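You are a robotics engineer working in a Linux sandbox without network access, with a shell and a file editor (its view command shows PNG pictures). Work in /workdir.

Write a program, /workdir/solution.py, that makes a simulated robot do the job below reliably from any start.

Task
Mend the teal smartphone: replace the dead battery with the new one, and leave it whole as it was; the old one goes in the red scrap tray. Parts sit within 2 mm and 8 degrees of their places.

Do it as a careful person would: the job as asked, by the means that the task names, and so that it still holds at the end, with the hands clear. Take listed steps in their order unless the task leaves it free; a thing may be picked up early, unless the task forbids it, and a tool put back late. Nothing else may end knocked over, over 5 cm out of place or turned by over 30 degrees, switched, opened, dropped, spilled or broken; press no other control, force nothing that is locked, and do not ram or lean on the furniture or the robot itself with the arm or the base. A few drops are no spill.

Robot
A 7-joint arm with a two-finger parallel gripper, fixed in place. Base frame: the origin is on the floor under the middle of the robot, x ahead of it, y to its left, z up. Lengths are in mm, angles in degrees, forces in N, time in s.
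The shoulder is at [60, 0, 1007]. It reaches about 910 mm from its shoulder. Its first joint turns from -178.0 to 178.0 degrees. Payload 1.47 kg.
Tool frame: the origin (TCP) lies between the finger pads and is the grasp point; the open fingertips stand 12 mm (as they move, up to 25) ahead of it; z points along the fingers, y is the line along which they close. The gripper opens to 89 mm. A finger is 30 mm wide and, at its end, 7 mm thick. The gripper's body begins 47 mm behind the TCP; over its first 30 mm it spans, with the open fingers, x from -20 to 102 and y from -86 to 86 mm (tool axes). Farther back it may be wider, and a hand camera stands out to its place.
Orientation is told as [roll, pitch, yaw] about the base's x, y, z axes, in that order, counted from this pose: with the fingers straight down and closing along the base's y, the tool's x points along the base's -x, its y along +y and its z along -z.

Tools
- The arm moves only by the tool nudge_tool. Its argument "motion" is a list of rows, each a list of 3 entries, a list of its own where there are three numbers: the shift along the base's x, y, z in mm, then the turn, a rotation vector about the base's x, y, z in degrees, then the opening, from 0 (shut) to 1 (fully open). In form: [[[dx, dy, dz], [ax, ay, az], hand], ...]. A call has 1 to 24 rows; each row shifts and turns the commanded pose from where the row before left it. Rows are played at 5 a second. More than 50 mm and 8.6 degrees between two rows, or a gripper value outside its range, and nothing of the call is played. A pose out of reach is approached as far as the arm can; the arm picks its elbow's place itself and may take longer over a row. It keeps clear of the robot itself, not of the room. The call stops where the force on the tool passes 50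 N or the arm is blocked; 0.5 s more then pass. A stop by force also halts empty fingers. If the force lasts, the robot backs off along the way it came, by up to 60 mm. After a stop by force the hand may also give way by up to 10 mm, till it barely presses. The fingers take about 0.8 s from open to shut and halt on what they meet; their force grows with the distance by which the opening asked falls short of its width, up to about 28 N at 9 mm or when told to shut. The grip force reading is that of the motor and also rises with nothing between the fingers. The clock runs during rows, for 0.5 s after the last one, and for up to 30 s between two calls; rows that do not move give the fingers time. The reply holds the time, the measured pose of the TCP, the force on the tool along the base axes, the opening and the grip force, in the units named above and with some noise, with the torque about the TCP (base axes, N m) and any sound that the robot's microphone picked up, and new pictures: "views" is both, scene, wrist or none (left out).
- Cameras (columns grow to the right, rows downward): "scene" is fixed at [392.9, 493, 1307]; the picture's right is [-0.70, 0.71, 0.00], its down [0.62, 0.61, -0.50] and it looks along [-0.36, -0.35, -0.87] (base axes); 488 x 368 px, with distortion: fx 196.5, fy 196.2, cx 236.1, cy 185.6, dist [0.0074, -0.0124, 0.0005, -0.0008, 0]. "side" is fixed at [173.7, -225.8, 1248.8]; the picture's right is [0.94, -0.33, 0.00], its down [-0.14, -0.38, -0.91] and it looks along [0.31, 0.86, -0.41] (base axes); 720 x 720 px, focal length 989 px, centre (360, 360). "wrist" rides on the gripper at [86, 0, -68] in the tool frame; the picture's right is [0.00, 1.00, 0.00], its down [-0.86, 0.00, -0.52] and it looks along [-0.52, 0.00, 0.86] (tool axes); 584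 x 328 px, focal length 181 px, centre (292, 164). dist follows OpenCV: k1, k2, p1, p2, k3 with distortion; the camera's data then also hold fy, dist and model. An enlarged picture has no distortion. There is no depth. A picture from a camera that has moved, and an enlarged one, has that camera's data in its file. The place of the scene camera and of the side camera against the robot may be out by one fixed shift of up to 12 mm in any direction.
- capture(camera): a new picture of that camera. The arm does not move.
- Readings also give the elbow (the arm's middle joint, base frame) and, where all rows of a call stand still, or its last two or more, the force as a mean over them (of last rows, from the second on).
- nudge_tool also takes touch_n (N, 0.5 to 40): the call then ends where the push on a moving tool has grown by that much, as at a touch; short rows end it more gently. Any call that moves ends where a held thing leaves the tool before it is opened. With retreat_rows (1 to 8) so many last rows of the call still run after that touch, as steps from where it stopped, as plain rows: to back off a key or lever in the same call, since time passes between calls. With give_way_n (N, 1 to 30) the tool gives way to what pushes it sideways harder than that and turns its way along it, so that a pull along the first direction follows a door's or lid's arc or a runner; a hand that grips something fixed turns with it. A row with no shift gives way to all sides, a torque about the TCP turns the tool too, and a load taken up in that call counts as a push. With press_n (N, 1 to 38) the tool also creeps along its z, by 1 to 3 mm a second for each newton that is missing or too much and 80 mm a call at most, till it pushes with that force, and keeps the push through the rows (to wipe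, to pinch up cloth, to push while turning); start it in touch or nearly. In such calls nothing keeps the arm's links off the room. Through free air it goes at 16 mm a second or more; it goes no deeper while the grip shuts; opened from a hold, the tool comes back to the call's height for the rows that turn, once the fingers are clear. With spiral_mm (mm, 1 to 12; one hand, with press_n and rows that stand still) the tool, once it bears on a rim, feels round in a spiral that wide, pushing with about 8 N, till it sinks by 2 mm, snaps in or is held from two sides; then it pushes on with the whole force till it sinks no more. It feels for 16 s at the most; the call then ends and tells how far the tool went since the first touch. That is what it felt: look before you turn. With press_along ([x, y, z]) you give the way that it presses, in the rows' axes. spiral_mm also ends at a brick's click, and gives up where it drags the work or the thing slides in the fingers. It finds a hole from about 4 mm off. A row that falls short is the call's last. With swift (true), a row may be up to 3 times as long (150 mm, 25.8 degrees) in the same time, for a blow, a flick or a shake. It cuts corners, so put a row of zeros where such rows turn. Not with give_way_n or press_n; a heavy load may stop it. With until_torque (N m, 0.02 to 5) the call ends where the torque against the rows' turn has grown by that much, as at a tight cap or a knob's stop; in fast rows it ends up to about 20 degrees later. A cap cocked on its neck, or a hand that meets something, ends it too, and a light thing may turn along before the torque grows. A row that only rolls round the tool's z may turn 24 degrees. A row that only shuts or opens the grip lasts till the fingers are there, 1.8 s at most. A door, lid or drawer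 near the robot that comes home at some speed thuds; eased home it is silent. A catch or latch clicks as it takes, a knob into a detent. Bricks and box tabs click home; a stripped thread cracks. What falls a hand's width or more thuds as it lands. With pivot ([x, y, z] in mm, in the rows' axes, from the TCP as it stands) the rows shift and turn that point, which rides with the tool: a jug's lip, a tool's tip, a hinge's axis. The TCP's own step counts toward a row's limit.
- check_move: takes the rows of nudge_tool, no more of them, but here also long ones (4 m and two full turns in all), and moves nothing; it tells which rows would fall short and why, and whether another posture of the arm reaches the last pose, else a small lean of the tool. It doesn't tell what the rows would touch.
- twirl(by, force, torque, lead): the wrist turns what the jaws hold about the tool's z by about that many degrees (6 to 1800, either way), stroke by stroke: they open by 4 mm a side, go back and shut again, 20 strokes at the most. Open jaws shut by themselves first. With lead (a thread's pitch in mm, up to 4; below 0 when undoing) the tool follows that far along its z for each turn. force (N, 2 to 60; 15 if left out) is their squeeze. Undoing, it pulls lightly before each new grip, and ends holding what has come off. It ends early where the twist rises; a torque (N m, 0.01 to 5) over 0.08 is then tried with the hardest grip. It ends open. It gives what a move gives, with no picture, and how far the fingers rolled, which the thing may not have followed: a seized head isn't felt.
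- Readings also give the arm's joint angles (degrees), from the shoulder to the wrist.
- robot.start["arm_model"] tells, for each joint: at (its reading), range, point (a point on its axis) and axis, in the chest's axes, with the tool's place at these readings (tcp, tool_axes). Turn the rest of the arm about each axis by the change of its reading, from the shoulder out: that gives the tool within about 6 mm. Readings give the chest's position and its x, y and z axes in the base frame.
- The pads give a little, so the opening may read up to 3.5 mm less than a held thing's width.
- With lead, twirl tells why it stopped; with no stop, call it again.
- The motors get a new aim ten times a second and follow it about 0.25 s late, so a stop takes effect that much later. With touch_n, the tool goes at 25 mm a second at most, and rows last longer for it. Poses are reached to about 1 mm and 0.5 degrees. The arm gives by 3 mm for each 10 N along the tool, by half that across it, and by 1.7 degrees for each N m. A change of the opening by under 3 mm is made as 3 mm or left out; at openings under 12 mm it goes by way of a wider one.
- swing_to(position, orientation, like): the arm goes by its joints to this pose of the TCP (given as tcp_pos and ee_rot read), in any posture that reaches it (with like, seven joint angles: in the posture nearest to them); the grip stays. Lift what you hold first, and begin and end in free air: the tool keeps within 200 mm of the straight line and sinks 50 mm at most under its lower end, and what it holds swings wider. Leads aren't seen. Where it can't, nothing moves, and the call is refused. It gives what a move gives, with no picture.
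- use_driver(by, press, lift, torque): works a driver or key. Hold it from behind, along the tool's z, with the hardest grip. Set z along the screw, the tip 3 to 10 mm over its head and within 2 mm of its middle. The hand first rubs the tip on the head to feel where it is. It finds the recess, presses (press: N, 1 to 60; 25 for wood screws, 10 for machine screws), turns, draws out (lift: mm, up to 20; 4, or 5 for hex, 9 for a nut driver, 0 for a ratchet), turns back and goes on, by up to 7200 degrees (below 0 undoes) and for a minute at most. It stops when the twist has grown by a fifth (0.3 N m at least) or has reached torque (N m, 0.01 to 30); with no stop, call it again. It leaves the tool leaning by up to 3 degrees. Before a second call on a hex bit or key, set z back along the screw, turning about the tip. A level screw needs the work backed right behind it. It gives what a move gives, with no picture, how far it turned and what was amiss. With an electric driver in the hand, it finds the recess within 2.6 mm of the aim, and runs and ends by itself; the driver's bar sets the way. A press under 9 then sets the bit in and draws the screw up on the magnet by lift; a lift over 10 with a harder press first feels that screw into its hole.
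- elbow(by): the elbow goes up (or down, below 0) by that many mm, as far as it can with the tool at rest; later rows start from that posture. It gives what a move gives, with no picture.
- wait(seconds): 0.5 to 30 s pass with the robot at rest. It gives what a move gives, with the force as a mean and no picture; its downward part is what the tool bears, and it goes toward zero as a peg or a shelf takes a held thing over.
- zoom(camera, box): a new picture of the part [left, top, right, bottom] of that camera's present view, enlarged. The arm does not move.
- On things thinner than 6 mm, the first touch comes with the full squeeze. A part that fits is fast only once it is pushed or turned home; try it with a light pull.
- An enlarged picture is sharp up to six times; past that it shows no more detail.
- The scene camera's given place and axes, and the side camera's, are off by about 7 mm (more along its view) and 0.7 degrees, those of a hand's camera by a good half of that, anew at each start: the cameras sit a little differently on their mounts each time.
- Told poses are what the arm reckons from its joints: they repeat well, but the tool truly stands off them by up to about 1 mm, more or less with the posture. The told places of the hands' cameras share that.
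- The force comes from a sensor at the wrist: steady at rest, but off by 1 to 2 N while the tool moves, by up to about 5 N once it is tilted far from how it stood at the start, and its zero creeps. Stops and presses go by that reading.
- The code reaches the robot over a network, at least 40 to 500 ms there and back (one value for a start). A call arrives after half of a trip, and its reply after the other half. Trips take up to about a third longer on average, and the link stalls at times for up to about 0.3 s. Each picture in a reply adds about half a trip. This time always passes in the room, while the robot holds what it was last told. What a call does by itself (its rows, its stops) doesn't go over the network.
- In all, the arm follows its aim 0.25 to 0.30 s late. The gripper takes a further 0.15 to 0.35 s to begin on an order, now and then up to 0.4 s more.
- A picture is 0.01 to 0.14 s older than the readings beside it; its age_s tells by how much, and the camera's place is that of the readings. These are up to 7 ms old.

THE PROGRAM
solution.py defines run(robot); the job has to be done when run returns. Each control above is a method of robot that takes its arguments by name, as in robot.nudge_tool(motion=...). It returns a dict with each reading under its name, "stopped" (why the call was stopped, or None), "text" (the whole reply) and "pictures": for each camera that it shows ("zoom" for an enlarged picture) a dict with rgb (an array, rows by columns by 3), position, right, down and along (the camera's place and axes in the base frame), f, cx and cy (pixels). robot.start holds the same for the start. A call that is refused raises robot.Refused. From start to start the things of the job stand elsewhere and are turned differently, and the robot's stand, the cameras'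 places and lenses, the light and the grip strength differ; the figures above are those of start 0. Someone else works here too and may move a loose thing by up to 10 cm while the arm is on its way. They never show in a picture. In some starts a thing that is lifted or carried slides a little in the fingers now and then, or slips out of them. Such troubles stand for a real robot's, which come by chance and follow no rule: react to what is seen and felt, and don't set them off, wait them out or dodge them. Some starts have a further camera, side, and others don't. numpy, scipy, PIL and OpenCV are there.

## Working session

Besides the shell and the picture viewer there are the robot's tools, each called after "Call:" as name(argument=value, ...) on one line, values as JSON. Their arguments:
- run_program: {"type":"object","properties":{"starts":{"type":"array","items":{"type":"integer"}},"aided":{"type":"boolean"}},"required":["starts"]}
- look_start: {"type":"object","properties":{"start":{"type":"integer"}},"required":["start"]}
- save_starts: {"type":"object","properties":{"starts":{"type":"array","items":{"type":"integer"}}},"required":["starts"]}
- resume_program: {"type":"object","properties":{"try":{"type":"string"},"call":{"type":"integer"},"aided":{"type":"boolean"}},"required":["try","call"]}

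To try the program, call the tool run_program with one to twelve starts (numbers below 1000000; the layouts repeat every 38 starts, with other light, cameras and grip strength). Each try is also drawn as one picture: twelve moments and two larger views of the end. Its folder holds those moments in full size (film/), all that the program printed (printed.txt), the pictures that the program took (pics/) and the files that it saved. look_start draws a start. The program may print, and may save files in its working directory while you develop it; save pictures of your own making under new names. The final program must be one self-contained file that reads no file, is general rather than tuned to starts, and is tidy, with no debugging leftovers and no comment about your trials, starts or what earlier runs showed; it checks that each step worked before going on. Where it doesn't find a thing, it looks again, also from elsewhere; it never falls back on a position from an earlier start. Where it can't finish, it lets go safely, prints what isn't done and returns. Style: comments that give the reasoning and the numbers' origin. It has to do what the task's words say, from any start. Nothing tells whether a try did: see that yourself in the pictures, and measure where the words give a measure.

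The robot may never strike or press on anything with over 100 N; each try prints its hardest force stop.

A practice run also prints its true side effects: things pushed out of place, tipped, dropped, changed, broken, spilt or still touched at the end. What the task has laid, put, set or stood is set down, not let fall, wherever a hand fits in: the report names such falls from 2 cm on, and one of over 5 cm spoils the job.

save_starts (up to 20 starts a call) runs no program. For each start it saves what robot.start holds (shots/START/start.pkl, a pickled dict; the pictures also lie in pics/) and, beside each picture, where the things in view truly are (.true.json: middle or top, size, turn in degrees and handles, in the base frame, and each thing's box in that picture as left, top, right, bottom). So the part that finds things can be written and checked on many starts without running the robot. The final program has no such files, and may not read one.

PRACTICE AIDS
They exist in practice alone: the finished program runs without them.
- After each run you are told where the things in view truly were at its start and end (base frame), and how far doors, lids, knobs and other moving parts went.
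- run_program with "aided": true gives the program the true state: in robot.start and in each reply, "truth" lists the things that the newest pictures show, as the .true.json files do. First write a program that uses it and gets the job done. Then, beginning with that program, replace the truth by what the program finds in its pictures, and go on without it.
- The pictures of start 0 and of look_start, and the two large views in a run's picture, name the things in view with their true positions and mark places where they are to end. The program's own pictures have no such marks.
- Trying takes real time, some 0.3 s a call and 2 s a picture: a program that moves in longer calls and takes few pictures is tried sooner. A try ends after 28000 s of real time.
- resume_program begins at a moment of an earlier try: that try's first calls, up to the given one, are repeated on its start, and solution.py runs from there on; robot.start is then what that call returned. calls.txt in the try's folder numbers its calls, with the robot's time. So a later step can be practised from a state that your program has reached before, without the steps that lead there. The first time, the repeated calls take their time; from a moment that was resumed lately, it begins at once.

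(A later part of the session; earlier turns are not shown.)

```bash
cd /workdir && wc -l src/*.py && cat src/10_geom.py src/20_parts.py src/30_vision.py
```

```text
   72 src/10_geom.py
  131 src/20_parts.py
  132 src/30_vision.py
  174 src/40_arm.py
  409 src/50_job.py
  918 total
import math
from dataclasses import dataclass

import cv2
import numpy as np
from scipy import ndimage
from scipy.optimize import least_squares
from scipy.spatial.transform import Rotation

# --------------------------------------------------------------------------
# Frames. A pose is a 4 x 4 matrix in mm; angles are in degrees.
# --------------------------------------------------------------------------

UP = np.array([0.0, 0.0, 1.0])


def pose(shift=(0, 0, 0), turn=(0, 0, 0)):
    """The pose with this origin and this rotation vector."""
    T = np.eye(4)
    T[:3, :3] = Rotation.from_rotvec(np.asarray(turn, float), degrees=True).as_matrix()
    T[:3, 3] = shift
    return T


def level(point, yaw):
    return pose(point, (0, 0, yaw))


def spin(yaw):
    return level((0, 0, 0), yaw)


def inv(T):
    return np.linalg.inv(T)


def apply(T, points):
    return np.asarray(points, float) @ T[:3, :3].T + T[:3, 3]


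def turn_of(T):
    return Rotation.from_matrix(T[:3, :3]).as_rotvec(degrees=True)


def numbers(T):
    return np.r_[T[:3, 3], turn_of(T)]


def yaw_of(T):
    return math.degrees(math.atan2(T[1, 0], T[0, 0]))


def slope_of(T):
    return math.degrees(math.acos(np.clip(T[2, 2], -1, 1)))


def shifted(T, by):
    return pose(by) @ T


def at_height(T, z):
    return shifted(T, (z - T[2, 3]) * UP)


def wrap(angle, period=360.0):
    return (angle + period / 2) % period - period / 2


def unit(v):
    return v / np.linalg.norm(v, axis=-1, keepdims=True)


# --------------------------------------------------------------------------
# The things of the job. Each has its origin in the middle of its top face, y
# toward the phone's camera end, z up. All sizes were measured on the parts, in
# close pictures from several sides and by touch.
# --------------------------------------------------------------------------

MAT_RGB = np.array([100.0, 130.0, 108.0])   # pictures are balanced so that the mat reads this

# For finding things roughly: hue and its tolerance, then the range of saturation.
# Glare adds white, which lowers the saturation but keeps the hue.
COLOURS = {
    "mat": (137, 25, 0.10, 0.40),
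    "teal": (183, 18, 0.17, 1),
    "blue": (222, 16, 0.25, 1),
    "orange": (25, 9, 0.30, 1),
    "red": (2, 11, 0.35, 1),
    "grey": (0, 180, 0, 0.14),
}

# For finding edges exactly: mixes of R, G and B that are higher inside a shape than outside.
COOL = (-1, 0, 1)           # teal or blue against anything else
WARM = (1, -0.5, -0.5)      # orange or red
METAL = (1, -1, 0.3)        # any grey against green; the mat reads 0 in light and shade alike
GREEN = (-1, 1, 0)
DARK = (-0.3, -0.6, -0.1)
BRIGHT = (0.6, 0.4, 0)


def rectangle(centre, width, length, mix, wall=0.0, fillet=0.0, corner=1.5):
    """Edge points on a level rectangle, each as x, y, z, outward x and y, height of
    the wall under it, radius of its fillet, colour mix. Corners are left out."""
    rows = []
    for nx, ny in ((-1, 0), (1, 0), (0, 1), (0, -1)):
        half = (length if nx else width) / 2 - corner
        for s in np.linspace(-half, half, round(3 * math.sqrt(half))):
            point = np.add(centre, (nx * width / 2 + s * ny, ny * length / 2 + s * nx, 0))
            rows.append([*point, nx, ny, wall, fillet, *mix])
    return np.array(rows)


def circle(centre, radius, mix):
    angles = np.linspace(0, 2 * np.pi, round(9 * math.sqrt(radius)), endpoint=False)
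    return np.array([[*np.add(centre, (radius * c, radius * s, 0)), c, s, 0, 0, *mix]
                     for c, s in zip(np.cos(angles), np.sin(angles))])


@dataclass(eq=False)
class Thing:
    name: str
    size: tuple                 # width (the jaws take it across this), length, height
    edges: list
    patches: list               # colour, x, y, width, length, weight: its rough look from above
    period: float = 360         # it looks the same when turned by this
    seat: tuple = (0, 0, 0)     # its origin in the phone's frame
    depth: float = 0            # fingertips go this far below its top, 1.2 mm short of the floor
    lean: float = 0             # of the hand, about the jaws' line
    room: float = 0             # how far along it the fingers may sit off the middle in the phone
    snap: float = 0             # the most it is pushed to make its clips catch; 0: it has none

    def __post_init__(self):
        self.edges = np.vstack(self.edges)

    def corners(self, margin=0.0):
        w, l, h = self.size
        return np.array([(x * (w / 2 + margin), y * (l / 2 + margin), z)
                         for x in (-1, 1) for y in (-1, 1) for z in (0, -h)])


def battery_tab():
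    edges = rectangle((6, 35.6, 0), 10, 12.8, WARM, wall=2.5, corner=1)
    return edges[edges[:, 4] > -1]          # its near end runs into the cell


# The phone's frame is that of its seated cover.
COVER = Thing(
    "cover", (59, 124, 8),
    [rectangle((0, 0, 0), 59, 124, COOL, wall=8, fillet=0.1, corner=10),
     circle((-15.1, 47.66, 0.15), 6.63, METAL), circle((-15.1, 47.66, 0.15), 4.89, DARK),
     circle((-3.06, 47.68, 0), 2.12, METAL)],
    [("teal", 0, 0, 59, 124, 2), ("teal", 0, 0, 85, 150, -1.7),
     ("teal", -15, 47.7, 12, 12, -0.2), ("teal", 15, -47.7, 12, 12, 0.2)],
    depth=6.5, room=15, snap=36)

# The closed phone from afar: the cover, with mat around it.
PHONE = Thing("phone", COVER.size, [COVER.edges], COVER.patches + [("mat", 0, 0, 170, 230, 0.8)])

COIL = Thing(
    "coil plate", (48, 50, 6),
    [circle((0, 0, 0), 20.05, WARM), circle((0, 0, 0), 8.84, np.negative(WARM)),
     rectangle((0, 0, 0), 48, 50, DARK, wall=1.2, corner=2)],
    [("orange", 0, 0, 34, 34, 1.6), ("orange", 0, 0, 13, 13, -0.5), ("orange", 0, 0, 60, 60, -0.9),
     ("mat", 0, 0, 48, 50, -1)],
    period=180, seat=(0, -12.6, -1.9), depth=4.8, room=8)

# Upright fingers (30 mm wide) would stand on the battery and the camera module. Leaned by
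# 30 degrees, only a corner of each goes down, into the 6 mm gap between the bracket's ribs.
BRACKET = Thing(
    "connector bracket", (36, 12.1, 4.5),
    [rectangle((0, 0, 0), 36, 12.1, METAL, wall=0.8, corner=1)],
    [("grey", 0, 0, 36, 12, 1.5), ("grey", 0, 0, 50, 26, -1.5)],
    period=180, seat=(0, 26.5, -1.8), depth=3.4, lean=30, room=1.2, snap=26)

DEAD_BATTERY = Thing(
    "dead battery", (42, 58.4, 4.6),
    [battery_tab(), rectangle((0, -13.7, 0), 30, 10.9, WARM, corner=1)],
    [("orange", 6, 35.6, 10, 13, 0.5), ("red", 0, -13.7, 30, 11, 0.6), ("red", 0, 0, 42, 58, -0.6)],
    seat=(0, -11.2, -3.6), depth=3.3, room=3.5)

NEW_BATTERY = Thing(
    "new battery", (42, 58.4, 4.6),
    [battery_tab(), rectangle((0, 0, 0), 42, 58.4, COOL, wall=4.6, fillet=0.75, corner=2)],
    [("blue", 0, 0, 42, 58, 1.7), ("blue", 0, 0, 62, 78, -1.4), ("orange", 6, 35.6, 10, 13, 0.3)],
    seat=DEAD_BATTERY.seat, depth=3.3, room=3.5)

TRAY = Thing(
    "scrap tray", (120, 110, 25),
    [rectangle((0, 0, 0), 120, 110, WARM, wall=20, fillet=1, corner=15)],
    [("red", 0, 0, 120, 110, 2.3), ("red", 0, 0, 160, 150, -2.3)],
    period=180)

# What stays in the open phone, in the phone's frame: camera module, lens, shield, board edges.
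BOARD = np.vstack([
    rectangle((-15, 47.5, -2.1), 13, 13, METAL), circle((-15, 47.5, -1.44), 3.98, DARK),
    rectangle((11.57, 46.96, -4.64), 19, 13, METAL),
    [row for row in rectangle((0, 40, -6.1), 50, 36, GREEN) if row[3]]])

BENCH = 740                 # a usual bench height; only a first guess for the search
PHONE_HEIGHT = 39           # of the cover's top over the mat, in its fixture
TRAY_DEPTH = 21             # from the rim to the floor


# --------------------------------------------------------------------------
# Seeing. Colour patches say roughly where a thing is; fitting its edges in an
# enlarged picture then gives its pose to one or two tenths of a millimetre.
# --------------------------------------------------------------------------


def camera_pose(picture):
    T = pose(picture["position"])
    axes = np.column_stack([picture[key] for key in ("right", "down", "along")])
    T[:3, :3] = Rotation.from_matrix(axes).as_matrix()
    return T


class View:
    """A picture with the pose of its camera."""

    def __init__(self, picture, at, gains=np.ones(3)):
        # Clipping after the balance keeps burnt-out white white.
        self.rgb = np.minimum(picture["rgb"] * gains, 255 * gains.min()).astype(np.float32)
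        self.pose = at
        self.eye = at[:3, 3]
        self.focal = picture["f"]
        self.centre = np.array([picture["cx"], picture["cy"]])

    def sample(self, points):
        """The colours at a grid of points in space, and which of them are in the picture."""
        p = apply(inv(self.pose), points)
        q = p[..., :2] / np.maximum(p[..., 2:], 1e-3) * self.focal + self.centre - 0.5
        seen = ((q >= 0) & (q <= np.array(self.rgb.shape[1::-1]) - 1)).all(-1) & (p[..., 2] > 0)
        q = (q * seen[..., None]).astype(np.float32)
        return cv2.remap(self.rgb, q[..., 0], q[..., 1], cv2.INTER_LINEAR), seen

    def colour_maps(self, points):
        rgb, seen = self.sample(points)
        hue, saturation, _ = cv2.split(cv2.cvtColor(rgb, cv2.COLOR_RGB2HSV))
        return {name: (seen & (abs(wrap(hue - middle)) <= spread)
                       & (saturation >= low) & (saturation <= high)).astype(np.float32)
                for name, (middle, spread, low, high) in COLOURS.items()}


def grid(T, radius, cell):
    """Points on the square of that half width around a frame's origin, in its plane."""
    s = np.arange(-math.ceil(radius / cell), math.ceil(radius / cell) + 1) * cell
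    x, y = np.meshgrid(s, s)
    return apply(T, np.dstack([x, y, 0 * x]))


def stamp(x, y, width, length, yaw, radius, cell):
    """A rectangle with soft borders, turned by yaw about the middle of a small grid."""
    p = grid(level((0, 0, 0), -yaw), radius, cell)
    inside = np.clip((np.array([width, length]) / 2 - abs(p[..., :2] - (x, y))) / cell + 0.5, 0, 1)
    return inside.prod(-1).astype(np.float32)


def search(view, thing, centre, radius, heights, count):
    """The poses near a point, best first, at which the picture has the thing's colours."""
    extent = max(math.hypot(abs(x) + w / 2, abs(y) + l / 2) for _, x, y, w, l, _ in thing.patches)
    cell = max(max(thing.size) / 30, radius / 120)
    yaws = np.arange(0, thing.period, 6)
    kernels = [{} for _ in yaws]
    for yaw, kernel in zip(yaws, kernels):
        for colour, *shape, weight in thing.patches:
            patch = stamp(*shape, yaw, extent, cell)
            kernel[colour] = kernel.get(colour, 0) + weight * patch / patch.sum()
    found = []
    for z in heights:
        points = grid(pose((*centre[:2], z)), radius + extent, cell)
        maps = view.colour_maps(points)
        scores = np.array([sum(cv2.filter2D(maps[c], -1, k) for c, k in kernel.items())
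                           for kernel in kernels])
        best = scores.max(0) * (np.linalg.norm(points[..., :2] - centre[:2], axis=-1) <= radius)
        for _ in range(count):
            i = np.unravel_index(best.argmax(), best.shape)
            if best[i] > 0.25:              # a perfect likeness scores about 1
                found.append((best[i], level(points[i], yaws[scores[:, i[0], i[1]].argmax()])))
            best[np.linalg.norm(points - points[i], axis=-1) < extent / 2] = 0
    return [T for _, T in sorted(found, key=lambda f: -f[0])]


def silhouette(edges, T, eye):
    """Where edges show from the eye: a wall that faces it shows down to its foot. Returns
    points on the outline, the directions across and along it, and how far to trust each
    point: a wall's foot lies in shadow and seems up to 0.4 mm off."""
    out, up = edges[:, 3:5] @ T[:3, :2].T, T[:3, 2]
    wall, fillet = edges[:, 5:6], edges[:, 6:7]
    along = np.cross(up, out)
    p = apply(T, edges[:, :3]) - fillet * (out + up)
    foot = (((eye - p) * out).sum(1, keepdims=True) > fillet) * np.maximum(wall - 2 * fillet, 0)
    p -= foot * up
    across = unit(np.cross(eye - p, along))
    across *= np.sign((across * out).sum(1, keepdims=True))
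    return p + fillet * across, across, along, np.where(foot[:, 0] > 1.5, 0.1, 1)


def match(view, points, across, along, mixes, reach, pixel):
    """For each outline point, the offset (mm) and height of the best colour step within reach."""
    ds = max(0.8 * pixel, reach / 10) / 2
    s = np.arange(-int(reach / ds) - 5, int(reach / ds) + 6) * ds
    profile, seen = 0, True
    for a in (-0.5, 0, 0.5):
        rgb, inside = view.sample((points + a * along)[:, None] + s[:, None] * across[:, None])
        profile = profile + (rgb * mixes[:, None]).sum(2) / 3
        seen = seen & inside.all(1)
    # Scaled by sigma * sqrt(2 pi), the derivative's peak is the height of the step.
    drop = -ndimage.gaussian_filter1d(profile, 2, axis=1, order=1) * 5
    peaks = (drop[:, 1:-1] >= drop[:, :-2]) & (drop[:, 1:-1] > drop[:, 2:]) & (abs(s[1:-1]) <= reach)
    merit = peaks * drop[:, 1:-1] * np.exp(-0.5 * (s[1:-1] / reach) ** 2)
    k, i = merit.argmax(1) + 1, np.arange(len(points))
    before, peak, after = drop[i, k - 1], drop[i, k], drop[i, k + 1]
    between = np.clip(0.5 * (before - after) / np.minimum(before - 2 * peak + after, -1e-6), -1, 1)
    return s[k] + ds * between, peak * (merit.max(1) > 0) * seen


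def fit(view, edges, guess, spread, reach=4.0):
    """The pose near a guess that lays the edges on the picture's, and the share that it
    lays there. spread: how far off the guess may be, along and about its own axes."""
    T, prior = guess, np.array(spread, float) ** -2
    pixel = np.linalg.norm(apply(guess, edges[:, :3]) - view.eye, axis=1).mean() / view.focal
    for reach in np.maximum(reach * 0.62 ** np.arange(6), max(0.6, 2 * pixel)):
        points, across, along, trust = silhouette(edges, T, view.eye)
        offset, step = match(view, points, across, along, edges[:, 7:], reach, pixel)
        normal = across @ T[:3, :3]
        J = np.hstack([normal, np.radians(np.cross(apply(inv(T), points), normal))])
        moved, x = numbers(inv(guess) @ T), np.zeros(6)
        for scale in np.maximum(reach / np.arange(1, 5), max(0.12, pixel / 2)):
            # Steps under 4 grey levels are grain. Stray matches lose weight round by round.
            w = trust * np.clip((step - 4) / 10, 0, 1) / (1 + ((offset - J @ x) / scale) ** 2) ** 2 / 0.3 ** 2
            x = np.linalg.solve(J.T @ (J * w[:, None]) + np.diag(prior), J.T @ (w * offset) - prior * moved)
        T = T @ pose(x[:3], x[3:])
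    return T, np.mean((step > 7) & (abs(offset - J @ x) < max(0.3, pixel)))
```

```bash
cd /workdir && cat src/40_arm.py
```

```text
# --------------------------------------------------------------------------
# The arm. The "hand" is the tool's frame turned so that it reads like a part:
# origin at the TCP, x along the jaws' travel, y toward the camera, z up.
# --------------------------------------------------------------------------

FULL_GAP = 88.9             # finger_gap with the jaws fully open
FINGER_HALF_WIDTH = 15
STILL = (np.zeros(3), np.zeros(3))


class Setback(Exception):
    """A step has not worked. It may be tried again."""


def finger_reach(gap):
    """How far the fingertips stand ahead of the TCP. The fingers swing on 55 mm
    links, which gives the data sheet's 12 mm when open and 25 mm when shut."""
    return math.sqrt(55 ** 2 - (gap / 2 - 9) ** 2) - 29.7


class Arm:
    def __init__(self, robot):
        self.robot = robot
        self.snapped = False
        self.note(robot.start)
        self.opening = min(1.0, self.gap / FULL_GAP)
        self.held = None
        self.shoulder = np.add(robot.start["chest position"], (60, 0, 0))
        self.lens = robot.start["pictures"]["wrist"]
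        self.camera = inv(self.hand) @ camera_pose(self.lens)   # on the hand; calibrated later
        self.gains = np.ones(3)                                 # white balance

    def note(self, reply):
        tool = pose(reply["tcp_pos"])
        tool[:3, :3] = Rotation.from_euler("xyz", reply["ee_rot"], degrees=True).as_matrix()
        self.hand = tool @ spin(90)
        self.gap = reply["finger_gap"]
        self.force = np.array(reply.get("mean force", reply["wrist_force"]))
        self.joints = np.array(reply["joint angles"])
        self.snapped |= "snap" in str(reply.get("heard"))

    def play(self, steps, **options):
        """Plays (shift, turn) steps. False if the arm was stopped on the way."""
        rows = [[list(map(float, d)), list(map(float, w)), self.opening] for d, w in steps]
        for first in range(0, len(rows), 24):
            reply = self.robot.nudge_tool(motion=rows[first:first + 24], **options)
            self.note(reply)
            if self.held and not self.fits(self.held):
                self.held = None
                raise Setback("it slipped out of the fingers")
            if "out of reach" in reply["text"]:
                raise Setback("the arm does not reach that far")
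            if reply["stopped"]:
                return False
        return True

    def fits(self, part):
        """Whether the jaws stand at this part's width. The pads give by up to 3.5 mm."""
        return -4 < self.gap - part.size[0] < 1.5

    def bearing(self, T):
        x, y = T[:2, 3] - self.shoulder[:2]
        return math.degrees(math.atan2(y, x))

    def distance(self, points):
        return np.linalg.norm(points[..., :2] - self.shoulder[:2], axis=-1)

    def move(self, goal, step=40.0, rest=1, **options):
        """A straight move. It turns the way round that keeps the last joint in its range."""
        start = self.hand
        yaw = wrap(yaw_of(goal) - yaw_of(start))
        roll = self.joints[6] + wrap(self.bearing(goal) - self.bearing(start)) - yaw
        yaw += roll - wrap(roll)
        lean = turn_of(inv(spin(yaw) @ start) @ goal)
        way = goal[:3, 3] - start[:3, 3]
        n = math.ceil(max(np.linalg.norm(way) / step, (abs(yaw) + np.linalg.norm(lean)) / 8, 1))
        path = [spin(yaw * k / n) @ start @ pose(turn=lean * k / n) for k in range(n + 1)]
        steps = [(way / n, turn_of(b @ inv(a))) for a, b in zip(path, path[1:])]
        return self.play(steps + [STILL] * rest, **options)

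    def go(self, goal, step=40.0):
        if not self.move(goal, step):
            raise Setback("the arm was stopped on its way")

    def untwist(self):
        """Brings the elbow back over the line from shoulder to hand. It wanders some 20 degrees
        a round trip, and from far out it may whip round when the hand nears the robot. Each
        swing takes back 30 degrees at most, which keeps the (upright) hand within about 10 mm."""
        for _ in range(6):
            q, bearing = self.joints, self.bearing(self.hand)
            if abs(q[2]) < 10:
                return
            upright = (bearing, q[1] * math.cos(math.radians(q[2])), 0, q[3], 0, q[5],
                       wrap(bearing - yaw_of(self.hand) - 90))
            like = q + (upright - q) * min(1, 30 / abs(q[2]))
            angles = Rotation.from_matrix((self.hand @ spin(-90))[:3, :3]).as_euler("xyz", degrees=True)
            try:
                self.note(self.robot.swing_to(position=self.hand[:3, 3].tolist(),
                                              orientation=angles.tolist(), like=like.tolist()))
            except self.robot.Refused:
                return

    def rise(self, z, step=40.0):
        if self.hand[2, 3] < z - 2:
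            self.go(at_height(self.hand, z), step)

    def feel(self, goal, step):
        """Moves toward a goal in steps of this size; True if it meets something first. The
        force reading wavers by 1 to 2 N in motion, so a touch counts when it comes twice."""
        for _ in range(8):
            before = self.hand[:3, 3]
            if self.move(goal, step, rest=0, touch_n=2.5):
                return False
            if np.linalg.norm(self.hand[:3, 3] - before) < 1:
                break
            step = 1
        return True

    def settle(self, goal, tolerance):
        """Homes in on a pose. The joints move in steps that are up to 1 mm at the hand,
        so correcting the whole error at once would overshoot."""
        for _ in range(6):
            error, turn = goal[:3, 3] - self.hand[:3, 3], turn_of(goal @ inv(self.hand))
            if (abs(error) <= tolerance).all() and np.linalg.norm(turn) < 0.3:
                return
            self.play([(0.65 * error, 0.65 * turn)])

    def push(self, force, lowest):
        """Pushes down with up to this force, until a clip snaps or the TCP is at that
        height, then takes the load off again. Returns the TCP's height under load.

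        The arm gives 3 mm per 10 N along the tool and 1.5 mm across it. Following most of
        the side force lets a part slide down its chamfers and leaves it unstrained."""
        self.snapped = False
        for _ in range(40):
            load = self.force - self.tare
            if load[2] >= force or self.snapped or self.hand[2, 3] <= lowest:
                break
            down = np.clip((force - load[2]) / 4, 1, 2) if load[2] > 3 else 1
            self.play([((*0.12 * load[:2], -down), np.zeros(3)), STILL, STILL])
        height = self.hand[2, 3]
        for _ in range(20):
            load = self.force - self.tare
            if load[2] < 2.5:
                break
            self.play([((*0.12 * load[:2], np.clip(load[2] / 3.5, 1, 5)), np.zeros(3)), STILL, STILL])
        return height

    def zero_force(self):
        self.play([STILL] * 2)
        self.tare = self.force

    def set_gap(self, gap):
        self.held = None
        self.opening = float(np.clip(gap / FULL_GAP, 0, 1))
        self.play([STILL] * 2)

    def wide_view(self):
        picture = self.robot.capture(camera="wrist")["pictures"]["wrist"]
        return View(picture, self.hand @ self.camera, self.gains)

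    def close_view(self, points):
        """The closest picture (six times at most) that holds these points."""
        size = np.array(self.lens["rgb"].shape[1::-1])
        p = apply(inv(self.hand @ self.camera), points)
        q = p[:, :2] / np.maximum(p[:, 2:], 1) * self.lens["f"] + (self.lens["cx"], self.lens["cy"])
        q = np.clip(q, 0, size)
        half = size * np.clip((np.ptp(q, axis=0) / size).max(), 1 / 6, 1) / 2
        middle = np.clip((q.min(0) + q.max(0)) / 2, half, size - half)
        box = [int(round(b)) for b in (*(middle - half), *(middle + half))]
        picture = self.robot.zoom(camera="wrist", box=box)["pictures"]["zoom"]
        return View(picture, self.hand @ self.camera, self.gains)
```

```bash
cd /workdir && cat src/50_job.py
```

```text
# --------------------------------------------------------------------------
# The job.
# --------------------------------------------------------------------------

HOVER = 50          # TCP over the phone's top when empty: even leaned fingers clear it by 20 mm
CARRY = 6           # a carried part's underside over the phone's top, 45 mm over the mat
REACH = 690         # from the shoulder; with upright fingers the arm is stretched at 720 mm
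BACK = 30           # parts are put no farther back than this: the leaflet stands behind the phone
FINGER_PLAY = 4.5   # between each open finger and the part
TRIES = 3
LOOKOUTS = [(50, -20, 140, 0), (120, -60, 140, 0), (130, 20, 140, -90), (60, -120, 140, -45)]

# How far a guess may be off: along x, y, z, then about them.
LYING = (5, 5, 4, 0.3, 0.3, 4)
ANYHOW = (6, 6, 6, 6, 6, 6)
HELD = (0.5, 3, 1.5, 3, 0.7, 0.7)
BOLTED = (1, 1, 0.3, 0.1, 0.1, 0.25)


def grasp(part):
    """The hand's pose on a part, in the part's frame."""
    lean = pose(turn=(part.lean, 0, 0))
    lowest = apply(lean, (0, -FINGER_HALF_WIDTH * bool(part.lean), -finger_reach(part.size[0])))
    return shifted(lean, -lowest - part.depth * UP)


def recognise(view, thing, guesses, spread):
    """The best fit from these guesses, each in four quarter turns, and its share of edges."""
    fits = [fit(view, thing.edges, T @ spin(turn), spread, 6)
            for T in guesses for turn in range(0, int(thing.period), 90)]
    return max(fits, key=lambda f: f[1], default=(None, 0))


class Job:
    def __init__(self, robot):
        self.robot = robot
        self.arm = Arm(robot)
        self.phone = None       # the phone's frame
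        self.places = {}        # where each thing was last known to be
        self.grip = None        # the held part's pose in the hand

    @property
    def top(self):
        return self.phone[2, 3]

    @property
    def mat(self):
        return self.top - PHONE_HEIGHT

    # ---- Getting to know the bench ----

    def spot_phone(self):
        """Looks for the phone from where the hand is. The leaflet's drawings have its colour,
        but no mat around them and not its size, so each candidate's edges are checked."""
        arm = self.arm
        for rough in search(arm.wide_view(), PHONE, arm.shoulder, 850, [BENCH + PHONE_HEIGHT], 3):
            view = arm.close_view(apply(rough, COVER.corners(30)))
            heights = rough[2, 3] + np.arange(-60, 61, 20)
            guesses = search(view, COVER, rough[:3, 3], 90, heights, 1)[:3]
            T, share = recognise(view, COVER, guesses, (8, 8, 20, 0.5, 0.5, 5))
            if share > 0.6:
                return level(T[:3, 3], yaw_of(T))
        return None

    def find_phone(self):
        arm = self.arm
        arm.set_gap(FULL_GAP)
        self.phone = self.spot_phone()
        if self.phone is None:
            # Look again toward what the fixed camera takes for the phone, then to either side.
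            scene = self.robot.capture(camera="scene")["pictures"]["scene"]
            hints = search(View(scene, camera_pose(scene)), PHONE, arm.shoulder, 850,
                           [BENCH + PHONE_HEIGHT], 1)
            ahead = arm.bearing(hints[0] if hints else arm.hand)
            for bearing in ahead + np.array([0, -15, 15, -35]):
                point = apply(level(arm.shoulder, bearing), (400, 0, 0))
                arm.go(level((*point[:2], arm.hand[2, 3]), yaw_of(arm.hand)))
                self.phone = self.spot_phone()
                if self.phone is not None:
                    break
            else:
                raise Setback("the phone is not to be seen")
        # Come in high, over the phone's lower end and the robot's side, away from the leaflet.
        arm.go(level((*self.beside(80, -40, 0)[:2, 3], arm.hand[2, 3]), yaw_of(arm.hand)))
        self.look_out(0)
        # Most of the ring from 100 to 130 mm around the phone is bare mat.
        points = grid(at_height(self.phone, self.mat), 130, 4)
        rgb, seen = arm.wide_view().sample(points)
        ring = seen & (np.linalg.norm(points - points.mean((0, 1)), axis=-1) > 100)
        greener = rgb[..., 1] / (rgb[..., [0, 2]].mean(-1) + 1)
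        arm.gains = MAT_RGB / np.median(rgb[ring & (greener > np.median(greener[ring]))], axis=0)

    def beside(self, x, y, z, yaw=0):
        """A pose in the phone's frame, with x counted toward the robot."""
        side = np.sign(apply(inv(self.phone), self.arm.shoulder)[0])
        return self.phone @ level((side * x, y, z), yaw)

    def look_out(self, k):
        """Goes up to one of a few poses from which the camera sees the whole mat."""
        self.arm.rise(self.top + HOVER)
        self.arm.go(self.beside(*LOOKOUTS[k]))
        self.arm.untwist()

    def calibrate(self):
        """The camera sits several mm off its told place. Views of the cover with the hand
        turned and shifted give all of that error but its height; a touch gives the height."""
        arm, hands, seen = self.arm, [], []
        for x, y, yaw in ((0, -45, 0), (0, 0, -45), (0, 0, 45), (25, 0, 0), (0, 0, 0)):
            arm.go(self.beside(x, y, HOVER + 15, yaw))
            view = arm.close_view(apply(self.phone, COVER.corners(14)))
            guesses = search(view, COVER, self.phone[:3, 3], 25, self.top + np.array([-10, 0, 10]), 1)
            T, share = recognise(view, COVER, guesses[:2], (8, 8, 15, 1, 1, 5))
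            if share > 0.65:
                hands.append(arm.hand)
                seen.append(inv(view.pose) @ fit(view, COVER.edges, T, ANYHOW, 1)[0])
        if len(seen) < 4:
            raise Setback("the cover is not to be made out from close by")
        top = self.touch(self.phone, 25)

        def misfit(x):
            camera, phone = arm.camera @ pose(x[:3], x[3:6]), level((*x[6:8], top), x[8])
            return np.concatenate([numbers(inv(phone) @ hand @ camera @ T) / (0.2, 0.2, 0.3, 0.12, 0.25, 0.2)
                                   for hand, T in zip(hands, seen)] + [x[3:6] / 0.5])

        x = least_squares(misfit, np.r_[np.zeros(6), self.phone[:2, 3], yaw_of(self.phone)]).x
        if abs(misfit(x)).max() > 8:
            raise Setback("the views of the cover disagree")
        arm.camera, self.phone = arm.camera @ pose(x[:3], x[3:6]), level((*x[6:8], top), x[8])
        self.places = {part: self.seat(part) for part in (COVER, COIL, BRACKET, DEAD_BATTERY)}

    def touch(self, T, doubt):
        """The height of the surface at a frame's origin, felt with the shut fingers."""
        arm, reach = self.arm, finger_reach(0)
        above = at_height(T, max(T[2, 3] + reach + doubt, self.top + HOVER - 10))
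        arm.go(above)
        arm.set_gap(0)
        arm.zero_force()
        if not arm.feel(shifted(T, (reach + 3) * UP), 2.5) and not arm.feel(shifted(T, (reach - doubt) * UP), 1.5):
            raise Setback("there is nothing to be felt where the part should be")
        return arm.hand[2, 3] - reach

    def seat(self, part, phone=None):
        return (self.phone if phone is None else phone) @ pose(part.seat)

    # ---- Finding things ----

    def hand_for(self, part, T):
        """The hand's pose to take a part; turned round if its camera would near the leaflet."""
        hands = [T @ spin(turn) @ grasp(part) for turn in (0, 180)]
        back = apply(inv(self.phone) @ hands[0], (0, 110, 0))[1]
        return hands[1] if back > BACK + 120 else hands[0]

    def hover(self, hand):
        z = self.top + HOVER
        if abs(self.arm.joints[2]) > 35:
            self.look_out(0)
        self.arm.rise(z)
        self.arm.go(at_height(hand, z))

    def heights(self, thing):
        """Where its top may be: on the mat, on the battery's rest, on the phone."""
        return self.mat + thing.size[2] + np.array([0] if thing is TRAY else [0, 12, 24, 35])

    def sight(self, part, guess):
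        """A part's pose as seen from right above it, or None if it is not about there."""
        for _ in range(3):
            self.hover(self.hand_for(part, level(guess[:3, 3], yaw_of(guess))))
            view = self.arm.close_view(apply(guess, part.corners(14)))
            T, share = fit(view, part.edges, guess, LYING)
            if share < 0.75:
                guesses = search(view, part, guess[:3, 3], 40, self.heights(part), 1)
                other, better = recognise(view, part, guesses[:3], LYING)
                if better > share + 0.15:
                    T, share = other, better
            if share < 0.45:
                return None
            yaw = wrap(yaw_of(T) - yaw_of(guess), part.period)
            T = T @ spin(round((yaw_of(guess) + yaw - yaw_of(T)) / 180) * 180)
            if np.linalg.norm(T[:3, 3] - guess[:3, 3]) < 8 and abs(yaw) < 10:
                break
            guess = T
        return T

    def locate(self, part):
        """Finds a part anew: where it last was, or else wherever it has got to."""
        T = self.sight(part, self.places[part]) if part in self.places else None
        for k in range(4):
            if T is not None:
                break
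            self.look_out(k)
            view = self.arm.wide_view()
            for rough in search(view, part, self.phone[:3, 3], 330, self.heights(part)[::2], 2)[:3]:
                T = self.sight(part, rough) if self.arm.distance(rough[:3, 3]) < REACH + 30 else None
                if T is not None:
                    break
        if T is None:
            raise Setback("it is not to be seen")
        self.places[part] = T
        return T

    def locate_tray(self):
        """The tray's pose, seen from where the hand is."""
        arm = self.arm
        for rough in search(arm.wide_view(), TRAY, self.phone[:3, 3], 330, self.heights(TRAY), 2):
            view = arm.close_view(apply(rough, TRAY.corners(20)))
            T, share = recognise(view, TRAY, [rough], (8, 8, 1, 0.3, 0.3, 6))
            if share > 0.35:
                return T
        return None

    def free_spot(self, part):
        """The nearest place on bare mat with room for a part and the fingers beside it."""
        cell, radius = 2, 280
        points = grid(at_height(self.phone, self.mat), radius, cell)
        bare = np.zeros(points.shape[:2], bool)
        for k in range(2):
            self.look_out(k)
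            bare |= self.arm.wide_view().colour_maps(points)["mat"] > 0
        self.bare = ndimage.binary_opening(ndimage.binary_closing(bare, np.ones((3, 3))), np.ones((3, 3)))
        local = apply(inv(self.phone), points)
        free = self.bare & ((abs(local[..., 0]) > 48) | (abs(local[..., 1]) > 85))     # the fixture's foot
        for other, T in self.places.items():
            if other is not part:
                p = abs(apply(inv(T), points))
                free &= (p[..., 0] > other.size[0] / 2 + 16) | (p[..., 1] > 20)     # its finger room
        allowed = (self.arm.distance(points) < REACH) & (local[..., 1] < BACK)
        w, l, h = part.size
        for margin in (10, 6, 3):
            spots = []
            for yaw in (0, -90):
                shape = (stamp(0, 0, w + 2 * margin, l + 2 * margin, yaw, 90, cell)
                         + stamp(0, 0, w + 2 * (FINGER_PLAY + 9 + margin), 30 + 2 * margin, yaw, 90, cell))
                fits = allowed & (cv2.erode(free.astype(np.uint8), (shape > 0.5).astype(np.uint8), borderValue=0) > 0)
                cost = np.where(fits, np.linalg.norm(local[..., :2], axis=-1) + abs(yaw) / 3, np.inf)
                i = np.unravel_index(cost.argmin(), cost.shape)
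                spots.append((cost[i], level(points[i] + h * UP, yaw_of(self.phone) + yaw)))
            cost, spot = min(spots, key=lambda s: s[0])
            if cost < np.inf:
                return spot
        raise Setback("there is no free place on the mat")

    # ---- Handling ----

    def pick(self, part):
        arm = self.arm
        arm.rise(self.top + HOVER)
        arm.set_gap(FULL_GAP)
        T = self.locate(part)
        goal = self.hand_for(part, T)
        arm.set_gap(part.size[0] + 2 * FINGER_PLAY)
        above = shifted(goal, (part.depth + 3) * UP)
        if arm.feel(above, 5):
            raise Setback("something is in the fingers' way")
        arm.settle(above, (0.45, 0.45, 1))
        if arm.feel(goal, 2) and arm.hand[2, 3] > goal[2, 3] + 1:
            raise Setback("the fingers do not get down beside it")
        arm.settle(goal, (1, 1, 0.4))
        arm.set_gap(0)
        if not arm.fits(part):
            arm.set_gap(max(arm.gap, part.size[0]) + 2 * FINGER_PLAY)
            raise Setback("the fingers did not close on it")
        arm.held, self.grip = part, inv(arm.hand) @ T
        # Squeezing frees the clips, so it comes out with no pull to speak of.
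        if not arm.move(shifted(arm.hand, 9 * UP), 3, rest=0, touch_n=20):
            arm.set_gap(part.size[0] + 2 * FINGER_PLAY)
            raise Setback("it does not come away")

    def see_grip(self, part):
        """Measures how the part sits in the fingers; False if that is not to be made out."""
        view = self.arm.close_view(apply(self.arm.hand @ self.grip, part.corners(6)))
        T, share = fit(view, part.edges, self.arm.hand @ self.grip, HELD)
        if share < 0.7:
            slides = [pose((0, y, 0), (tilt, 0, 0)) for y in (-6, 0, 6) for tilt in (-16, -8, 0, 8, 16)]
            other, better = max((fit(view, part.edges, self.arm.hand @ self.grip @ s, HELD) for s in slides),
                                key=lambda f: f[1])
            if better > share + 0.1:
                T, share = other, better
        if share > 0.45:
            self.grip = inv(self.arm.hand) @ T
        return share > 0.45

    def carry(self, part, T):
        """Takes the held part over a place, low enough that a slip would do no harm."""
        arm, z = self.arm, self.top + CARRY + part.size[2]
        self.places[part] = at_height(T, z)
        try:
            arm.rise(arm.hand[2, 3] + z - (arm.hand @ self.grip)[2, 3], 20)
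            arm.go(at_height(T, z) @ inv(self.grip), 25)
        except Setback:
            self.places[part] = at_height(arm.hand @ self.grip, self.mat + part.size[2])
            raise

    def release(self, part):
        self.places[part] = self.arm.hand @ self.grip
        self.arm.set_gap(part.size[0] + 2 * FINGER_PLAY)
        self.arm.go(shifted(self.arm.hand, 12 * UP), 6)

    def set_down(self, part, T):
        """Lowers the held part until it touches, and lets go if that is at the right height."""
        arm = self.arm
        self.carry(part, T)
        self.see_grip(part)
        goal = T @ inv(self.grip)
        touched = arm.feel(shifted(goal, 4 * UP), 5) or arm.feel(shifted(goal, -4 * UP), 1.5)
        if not touched or arm.hand[2, 3] > goal[2, 3] + 3.5:
            raise Setback("the place is not free")
        self.release(part)

    def park(self, part):
        if not self.arm.held:
            self.spot = self.free_spot(part)
            self.pick(part)
        self.set_down(part, self.spot)
        if self.locate(part)[2, 3] > self.mat + part.size[2] + 4:
            raise Setback("it does not lie on the mat")

    def scrap(self, part):
        arm = self.arm
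        if not arm.held:
            self.pick(part)
        self.carry(part, arm.hand @ self.grip)
        tray = self.locate_tray()
        if tray is None:
            raise Setback("the tray is not to be seen")
        # Across the phone's direction, which keeps the hand's camera away from the leaflet.
        yaw = yaw_of(self.phone) - 90 + wrap(yaw_of(tray) - yaw_of(self.phone), 90)
        floor = tray[:3, 3] + (part.size[2] - TRAY_DEPTH) * UP
        self.set_down(part, level(floor, yaw) @ pose((0, -6.4, 0)))
        self.locate(part)

    def see_board(self):
        """The phone's frame as seen now: the arm's reckoning drifts by up to 1 mm with its posture."""
        view = self.arm.close_view(apply(self.phone, [(x, y, -4) for x in (-30, 30) for y in (30, 60)]))
        T, share = fit(view, BOARD, self.phone, BOLTED, 2.5)
        return T if share > 0.4 else self.phone

    def install(self, part):
        arm = self.arm
        if not arm.held:
            self.pick(part)
        if part is COVER:       # over its seat it would hide the board
            self.carry(part, self.phone @ pose((0, -42, 0)))
            phone = self.see_board()
            self.carry(part, self.seat(part))
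        else:
            self.carry(part, self.seat(part))
            phone = self.see_board()
        self.see_grip(part)
        goal = self.seat(part, phone) @ inv(self.grip)
        above = shifted(goal, (part.size[2] + 1.5) * UP)
        arm.feel(above, 3)
        arm.settle(above, (0.3, 0.3, 1))
        arm.zero_force()
        arm.feel(shifted(goal, 1.5 * UP), 1)
        height = arm.push(part.snap or 6, goal[2, 3] - 2) - goal[2, 3]
        if not arm.snapped and height > (2.2 if part.snap else 1.2):
            raise Setback("it does not go down into its seat")
        self.release(part)
        self.check_seat(part)

    def check_seat(self, part):
        arm = self.arm
        T = self.sight(part, self.seat(part))
        if T is None:
            raise Setback("it is not in the phone")
        self.places[part] = T
        phone = self.phone if part is COVER else self.see_board()
        off = inv(self.seat(part, phone)) @ T
        if np.linalg.norm(off[:2, 3]) > 1.6 or abs(wrap(yaw_of(off), part.period)) > 3:
            raise Setback("it lies beside its seat")
        seat = self.seat(part, phone)
        if self.touch(seat, 5) > seat[2, 3] + 0.8:
            height = arm.push(part.snap or 6, seat[2, 3] + finger_reach(0) - 1) - finger_reach(0)
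            if height > seat[2, 3] + 0.8:
                raise Setback("it stands proud of its seat")

    def persist(self, what, step, *things):
        """Does a step, trying again after a setback."""
        for _ in range(TRIES):
            try:
                step(*things)
                print("Done:", what)
                return
            except Setback as setback:
                print(f"Setback ({what}): {setback}")
        raise Setback("no try worked")


def run(robot):
    job = Job(robot)
    steps = [
        ("find the phone", job.find_phone),
        ("calibrate the hand camera", job.calibrate),
        ("take off the cover", job.park, COVER),
        ("take out the coil plate", job.park, COIL),
        ("take out the connector bracket", job.park, BRACKET),
        ("put the dead battery in the scrap tray", job.scrap, DEAD_BATTERY),
        ("fit the new battery", job.install, NEW_BATTERY),
        ("refit the connector bracket", job.install, BRACKET),
        ("refit the coil plate", job.install, COIL),
        ("refit the cover", job.install, COVER),
    ]
    for k, step in enumerate(steps):
        try:
            job.persist(*step)
        except Setback:
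            print("Not done:", "; ".join(s[0] for s in steps[k:]))
            break
    job.arm.rise(job.top + 130)
```

```bash
cd /workdir && cat dev/hooks.py dev/build.sh dev/off.py; ls runs; ls
```

```text
# ===================== development hooks =====================
import functools, sys, time, pickle
np.set_printoptions(precision=2, suppress=True, linewidth=200)
_LOG=[]; _J={}; _BRIEF=[]
_print=print
def _log(*a):
    j=_J.get('job'); t=getattr(j.arm,'t',0) if j else 0
    _LOG.append(f"{t:6.0f} #{_J.get('calls',0):<4}"+' '.join(str(x) for x in a))
def print(*a):
    _log('>>',*a)
    if not str(a[0]).startswith('Done'): _BRIEF.append(' '.join(map(str,a)))
def _rel(T):
    j=_J['job']
    if T is None: return None
    return numbers(T) if j.phone is None else numbers(inv(j.phone)@T)
class _Proxy:
    def __init__(s,r): s._r=r; s.start=r.start; s.Refused=r.Refused
    def __getattr__(s,n):
        f=getattr(s._r,n)
        def g(**k):
            r=f(**k); _J['calls']=_J.get('calls',0)+1
            if 't' in r: _J['job'].arm.t=r['t']
            if 'elbow' in r: _J.setdefault('joints',[]).append(f"{_J['calls']} {n} {r['tcp_pos']} {r['ee_rot']} {r['joint angles']} {r['elbow']}")
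            if r.get('heard'): _log('heard',r['heard'])
            if r.get('stopped') and 'as was asked' not in str(r['stopped']): _log('STOP',r['stopped'])
            if 'out of reach' in r.get('text',''): _log('REACH',[l for l in r['text'].split('\n') if 'out of reach' in l][0][:300],r['joint angles'],r['tcp_pos'],r['ee_rot'])
            if r.get('truth'):
                t=r['truth']; t=t.get('things',t) if isinstance(t,dict) else t
                for x in t: _J.setdefault('truth',{})[x['name']]=x
            return r
        return g
def _wrap(cls,name,after):
    f=getattr(cls,name)
    @functools.wraps(f)
    def g(self,*a,**k):
        r=f(self,*a,**k); after(self,r,*a,**k); return r
    setattr(cls,name,g)
_fit=fit
def fit(view,edges,guess,spread,reach=4.0):
    T,q=_fit(view,edges,guess,spread,reach); _J.setdefault('q',[]).append(round(float(q),2)); return T,q
def _q():
    q=_J.get('q',[]); _J['q']=[]; return q if len(q)<4 else (q[0],max(q),len(q),q[-1])
_VIEWS=[]
def _keep(arm,v,*a): _VIEWS.append((_J['calls'],arm.hand.copy(),v.pose.copy(),arm.gains.copy()))
_wrap(Arm,'close_view',_keep); _wrap(Arm,'wide_view',_keep)
_wrap(Job,'spot_phone',lambda j,r:_log('spot',None if r is None else numbers(r),_q()))
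_wrap(Job,'find_phone',lambda j,r:_log('gains',j.arm.gains))
_wrap(Job,'calibrate',lambda j,r:_log('calib',numbers(j.phone),'cam',numbers(inv(pose((0,86,68),(148.85,0,0)))@j.arm.camera),_q()))
_wrap(Job,'touch',lambda j,r,T,d:_log('touch',round(r-T[2,3],2),'F',j.arm.force-j.arm.tare))
_wrap(Job,'sight',lambda j,r,p,g:_log('sight',p.name,_rel(r),_q()))
_wrap(Job,'locate_tray',lambda j,r,*a:_log('tray',_rel(r),_q()))
_wrap(Job,'free_spot',lambda j,r,p,*a:_log('spot for',p.name,_rel(r)))
_wrap(Job,'see_grip',lambda j,r,p:_log('grip',p.name,numbers(grasp(p)@j.grip),_q(),j.arm.gap))
_wrap(Job,'pick',lambda j,r,p:_log('picked',p.name,numbers(grasp(p)@j.grip),j.arm.gap))
_wrap(Job,'see_board',lambda j,r:_log('board',_rel(r),_q()))
_wrap(Job,'release',lambda j,r,p:_log('released',p.name,_rel(j.places[p])))
_wrap(Arm,'settle',lambda a,r,g,t:_log('  settle',numbers(inv(g)@a.hand),'F',a.force))
_play=Arm.play
def _p(self,steps,**o):
    r=_play(self,steps,**o)
    if sys._getframe(1).f_code.co_name=='push':
        j=_J['job']; _log('    push',_rel(self.hand@j.grip if self.held else self.hand)[[0,1,2,5]],'F',(self.force-self.tare)@j.phone[:3,:3])
    if sys._getframe(1).f_code.co_name=='settle' and _J.get('verbose'):
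        _log('    st',numbers(inv(sys._getframe(1).f_locals['goal'])@self.hand))
    return r
Arm.play=_p
_J['verbose']=True
_ls=least_squares
def least_squares(f,x,**k):
    r=_ls(f,x,**k); _log('ba max',abs(r.fun).max().round(1),'rms',r.fun.std().round(2),r.fun.round(1) if _J.get('verbose') else ''); return r
_init=Job.__init__
def _i(self,robot): _J['job']=self; _init(self,robot)
Job.__init__=_i
_run=run
def run(robot):
    t0=time.process_time()
    try: _run(_Proxy(robot))
    finally:
        open('log.txt','w').write('\n'.join(_LOG)+'\n'); open('joints.txt','w').write('\n'.join(_J['joints'])+'\n'); pickle.dump(_VIEWS,open('views.pkl','wb'))
        _print(' | '.join(_BRIEF)[:700],'cpu %.0f'%(time.process_time()-t0))
#!/bin/sh
cd /workdir
cat src/*.py > solution.py
[ "$1" = final ] || cat dev/hooks.py >> solution.py
python3 -m py_compile solution.py
import sys,time,json,pickle,glob
from PIL import Image
for f in ('10_geom','20_parts','30_vision','40_arm','50_job'): exec(open(f'/workdir/src/{f}.py').read())
np.set_printoptions(precision=2, suppress=True, linewidth=200)
def rundir(r,s=None): return sorted(glob.glob(f'/workdir/runs/{r:03d}_start{"*" if s is None else s}'))[0]
def views(r,s=None):
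    d=rundir(r,s); out={}
    fs=[f for f in sorted(glob.glob(d+'/pics/*.png'),key=lambda f:int(f.split('/')[-1].split('_')[0])) if '/000_' not in f and 'scene' not in f and 'side' not in f]
    for f,(n,hand,at,gains) in zip(fs,pickle.load(open(d+'/views.pkl','rb'))):
        f=[f]
        c=json.load(open(f[0].replace('.png','.json'))); c['rgb']=np.array(Image.open(f[0]).convert('RGB'))
        v=View(c,at,gains); v.hand=hand; v.file=f[0]; out[n]=v
    return out
def phone(r,s=None):
    l=[l for l in open(rundir(r,s)+'/log.txt') if ' calib [' in l][-1]
    x=[float(a) for a in l.split('[')[1].split(']')[0].split()]
    return level(x[:3],x[5])
def project(v,P):
    p=apply(inv(v.pose),P); return p[:,:2]/p[:,2:]*v.focal+v.centre
def draw(v,edges,T,scale=1,reach=1.5,gain=1):
    im=cv2.resize(np.clip(v.rgb*gain,0,255).astype(np.uint8),None,fx=scale,fy=scale)
    p,m,al,_=silhouette(edges,T,v.eye); px=np.linalg.norm(p-v.eye,axis=1).mean()/v.focal
    off,st=match(v,p,m,al,edges[:,7:],reach,px)
    for q,q2,o,s in zip(project(v,p)*scale,project(v,p+off[:,None]*m)*scale,off,st):
        ok=s>7 and abs(o)<max(.3,px)
        cv2.circle(im,(int(q[0]),int(q[1])),1,(0,255,0) if ok else (255,0,255),-1)
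        if not ok and s>7: cv2.circle(im,(int(q2[0]),int(q2[1])),1,(255,255,0),-1)
    return im,off,st
def save(ims,n=2,f='/workdir/pics/a.png'):
    ims=list(ims)
    while len(ims)%n: ims.append(ims[0]*0)
    Image.fromarray(np.vstack([np.hstack(ims[i:i+n]) for i in range(0,len(ims),n)])).save(f)
002_start1
003_start1
004_start0
005_start0
006_start0
007_start11
008_start11
009_start0
010_start0
011_start0
012_start0
013_start0
013_start1
013_start2
013_start3
013_start4
013_start5
013_start6
013_start7
013_start8
013_start9
014_start8
015_start8
016_start3
017_start8
018_start8
019_start8
020_start8
021_start8
__pycache__
dev
pics
runs
shots
solution.py
src
start0
```

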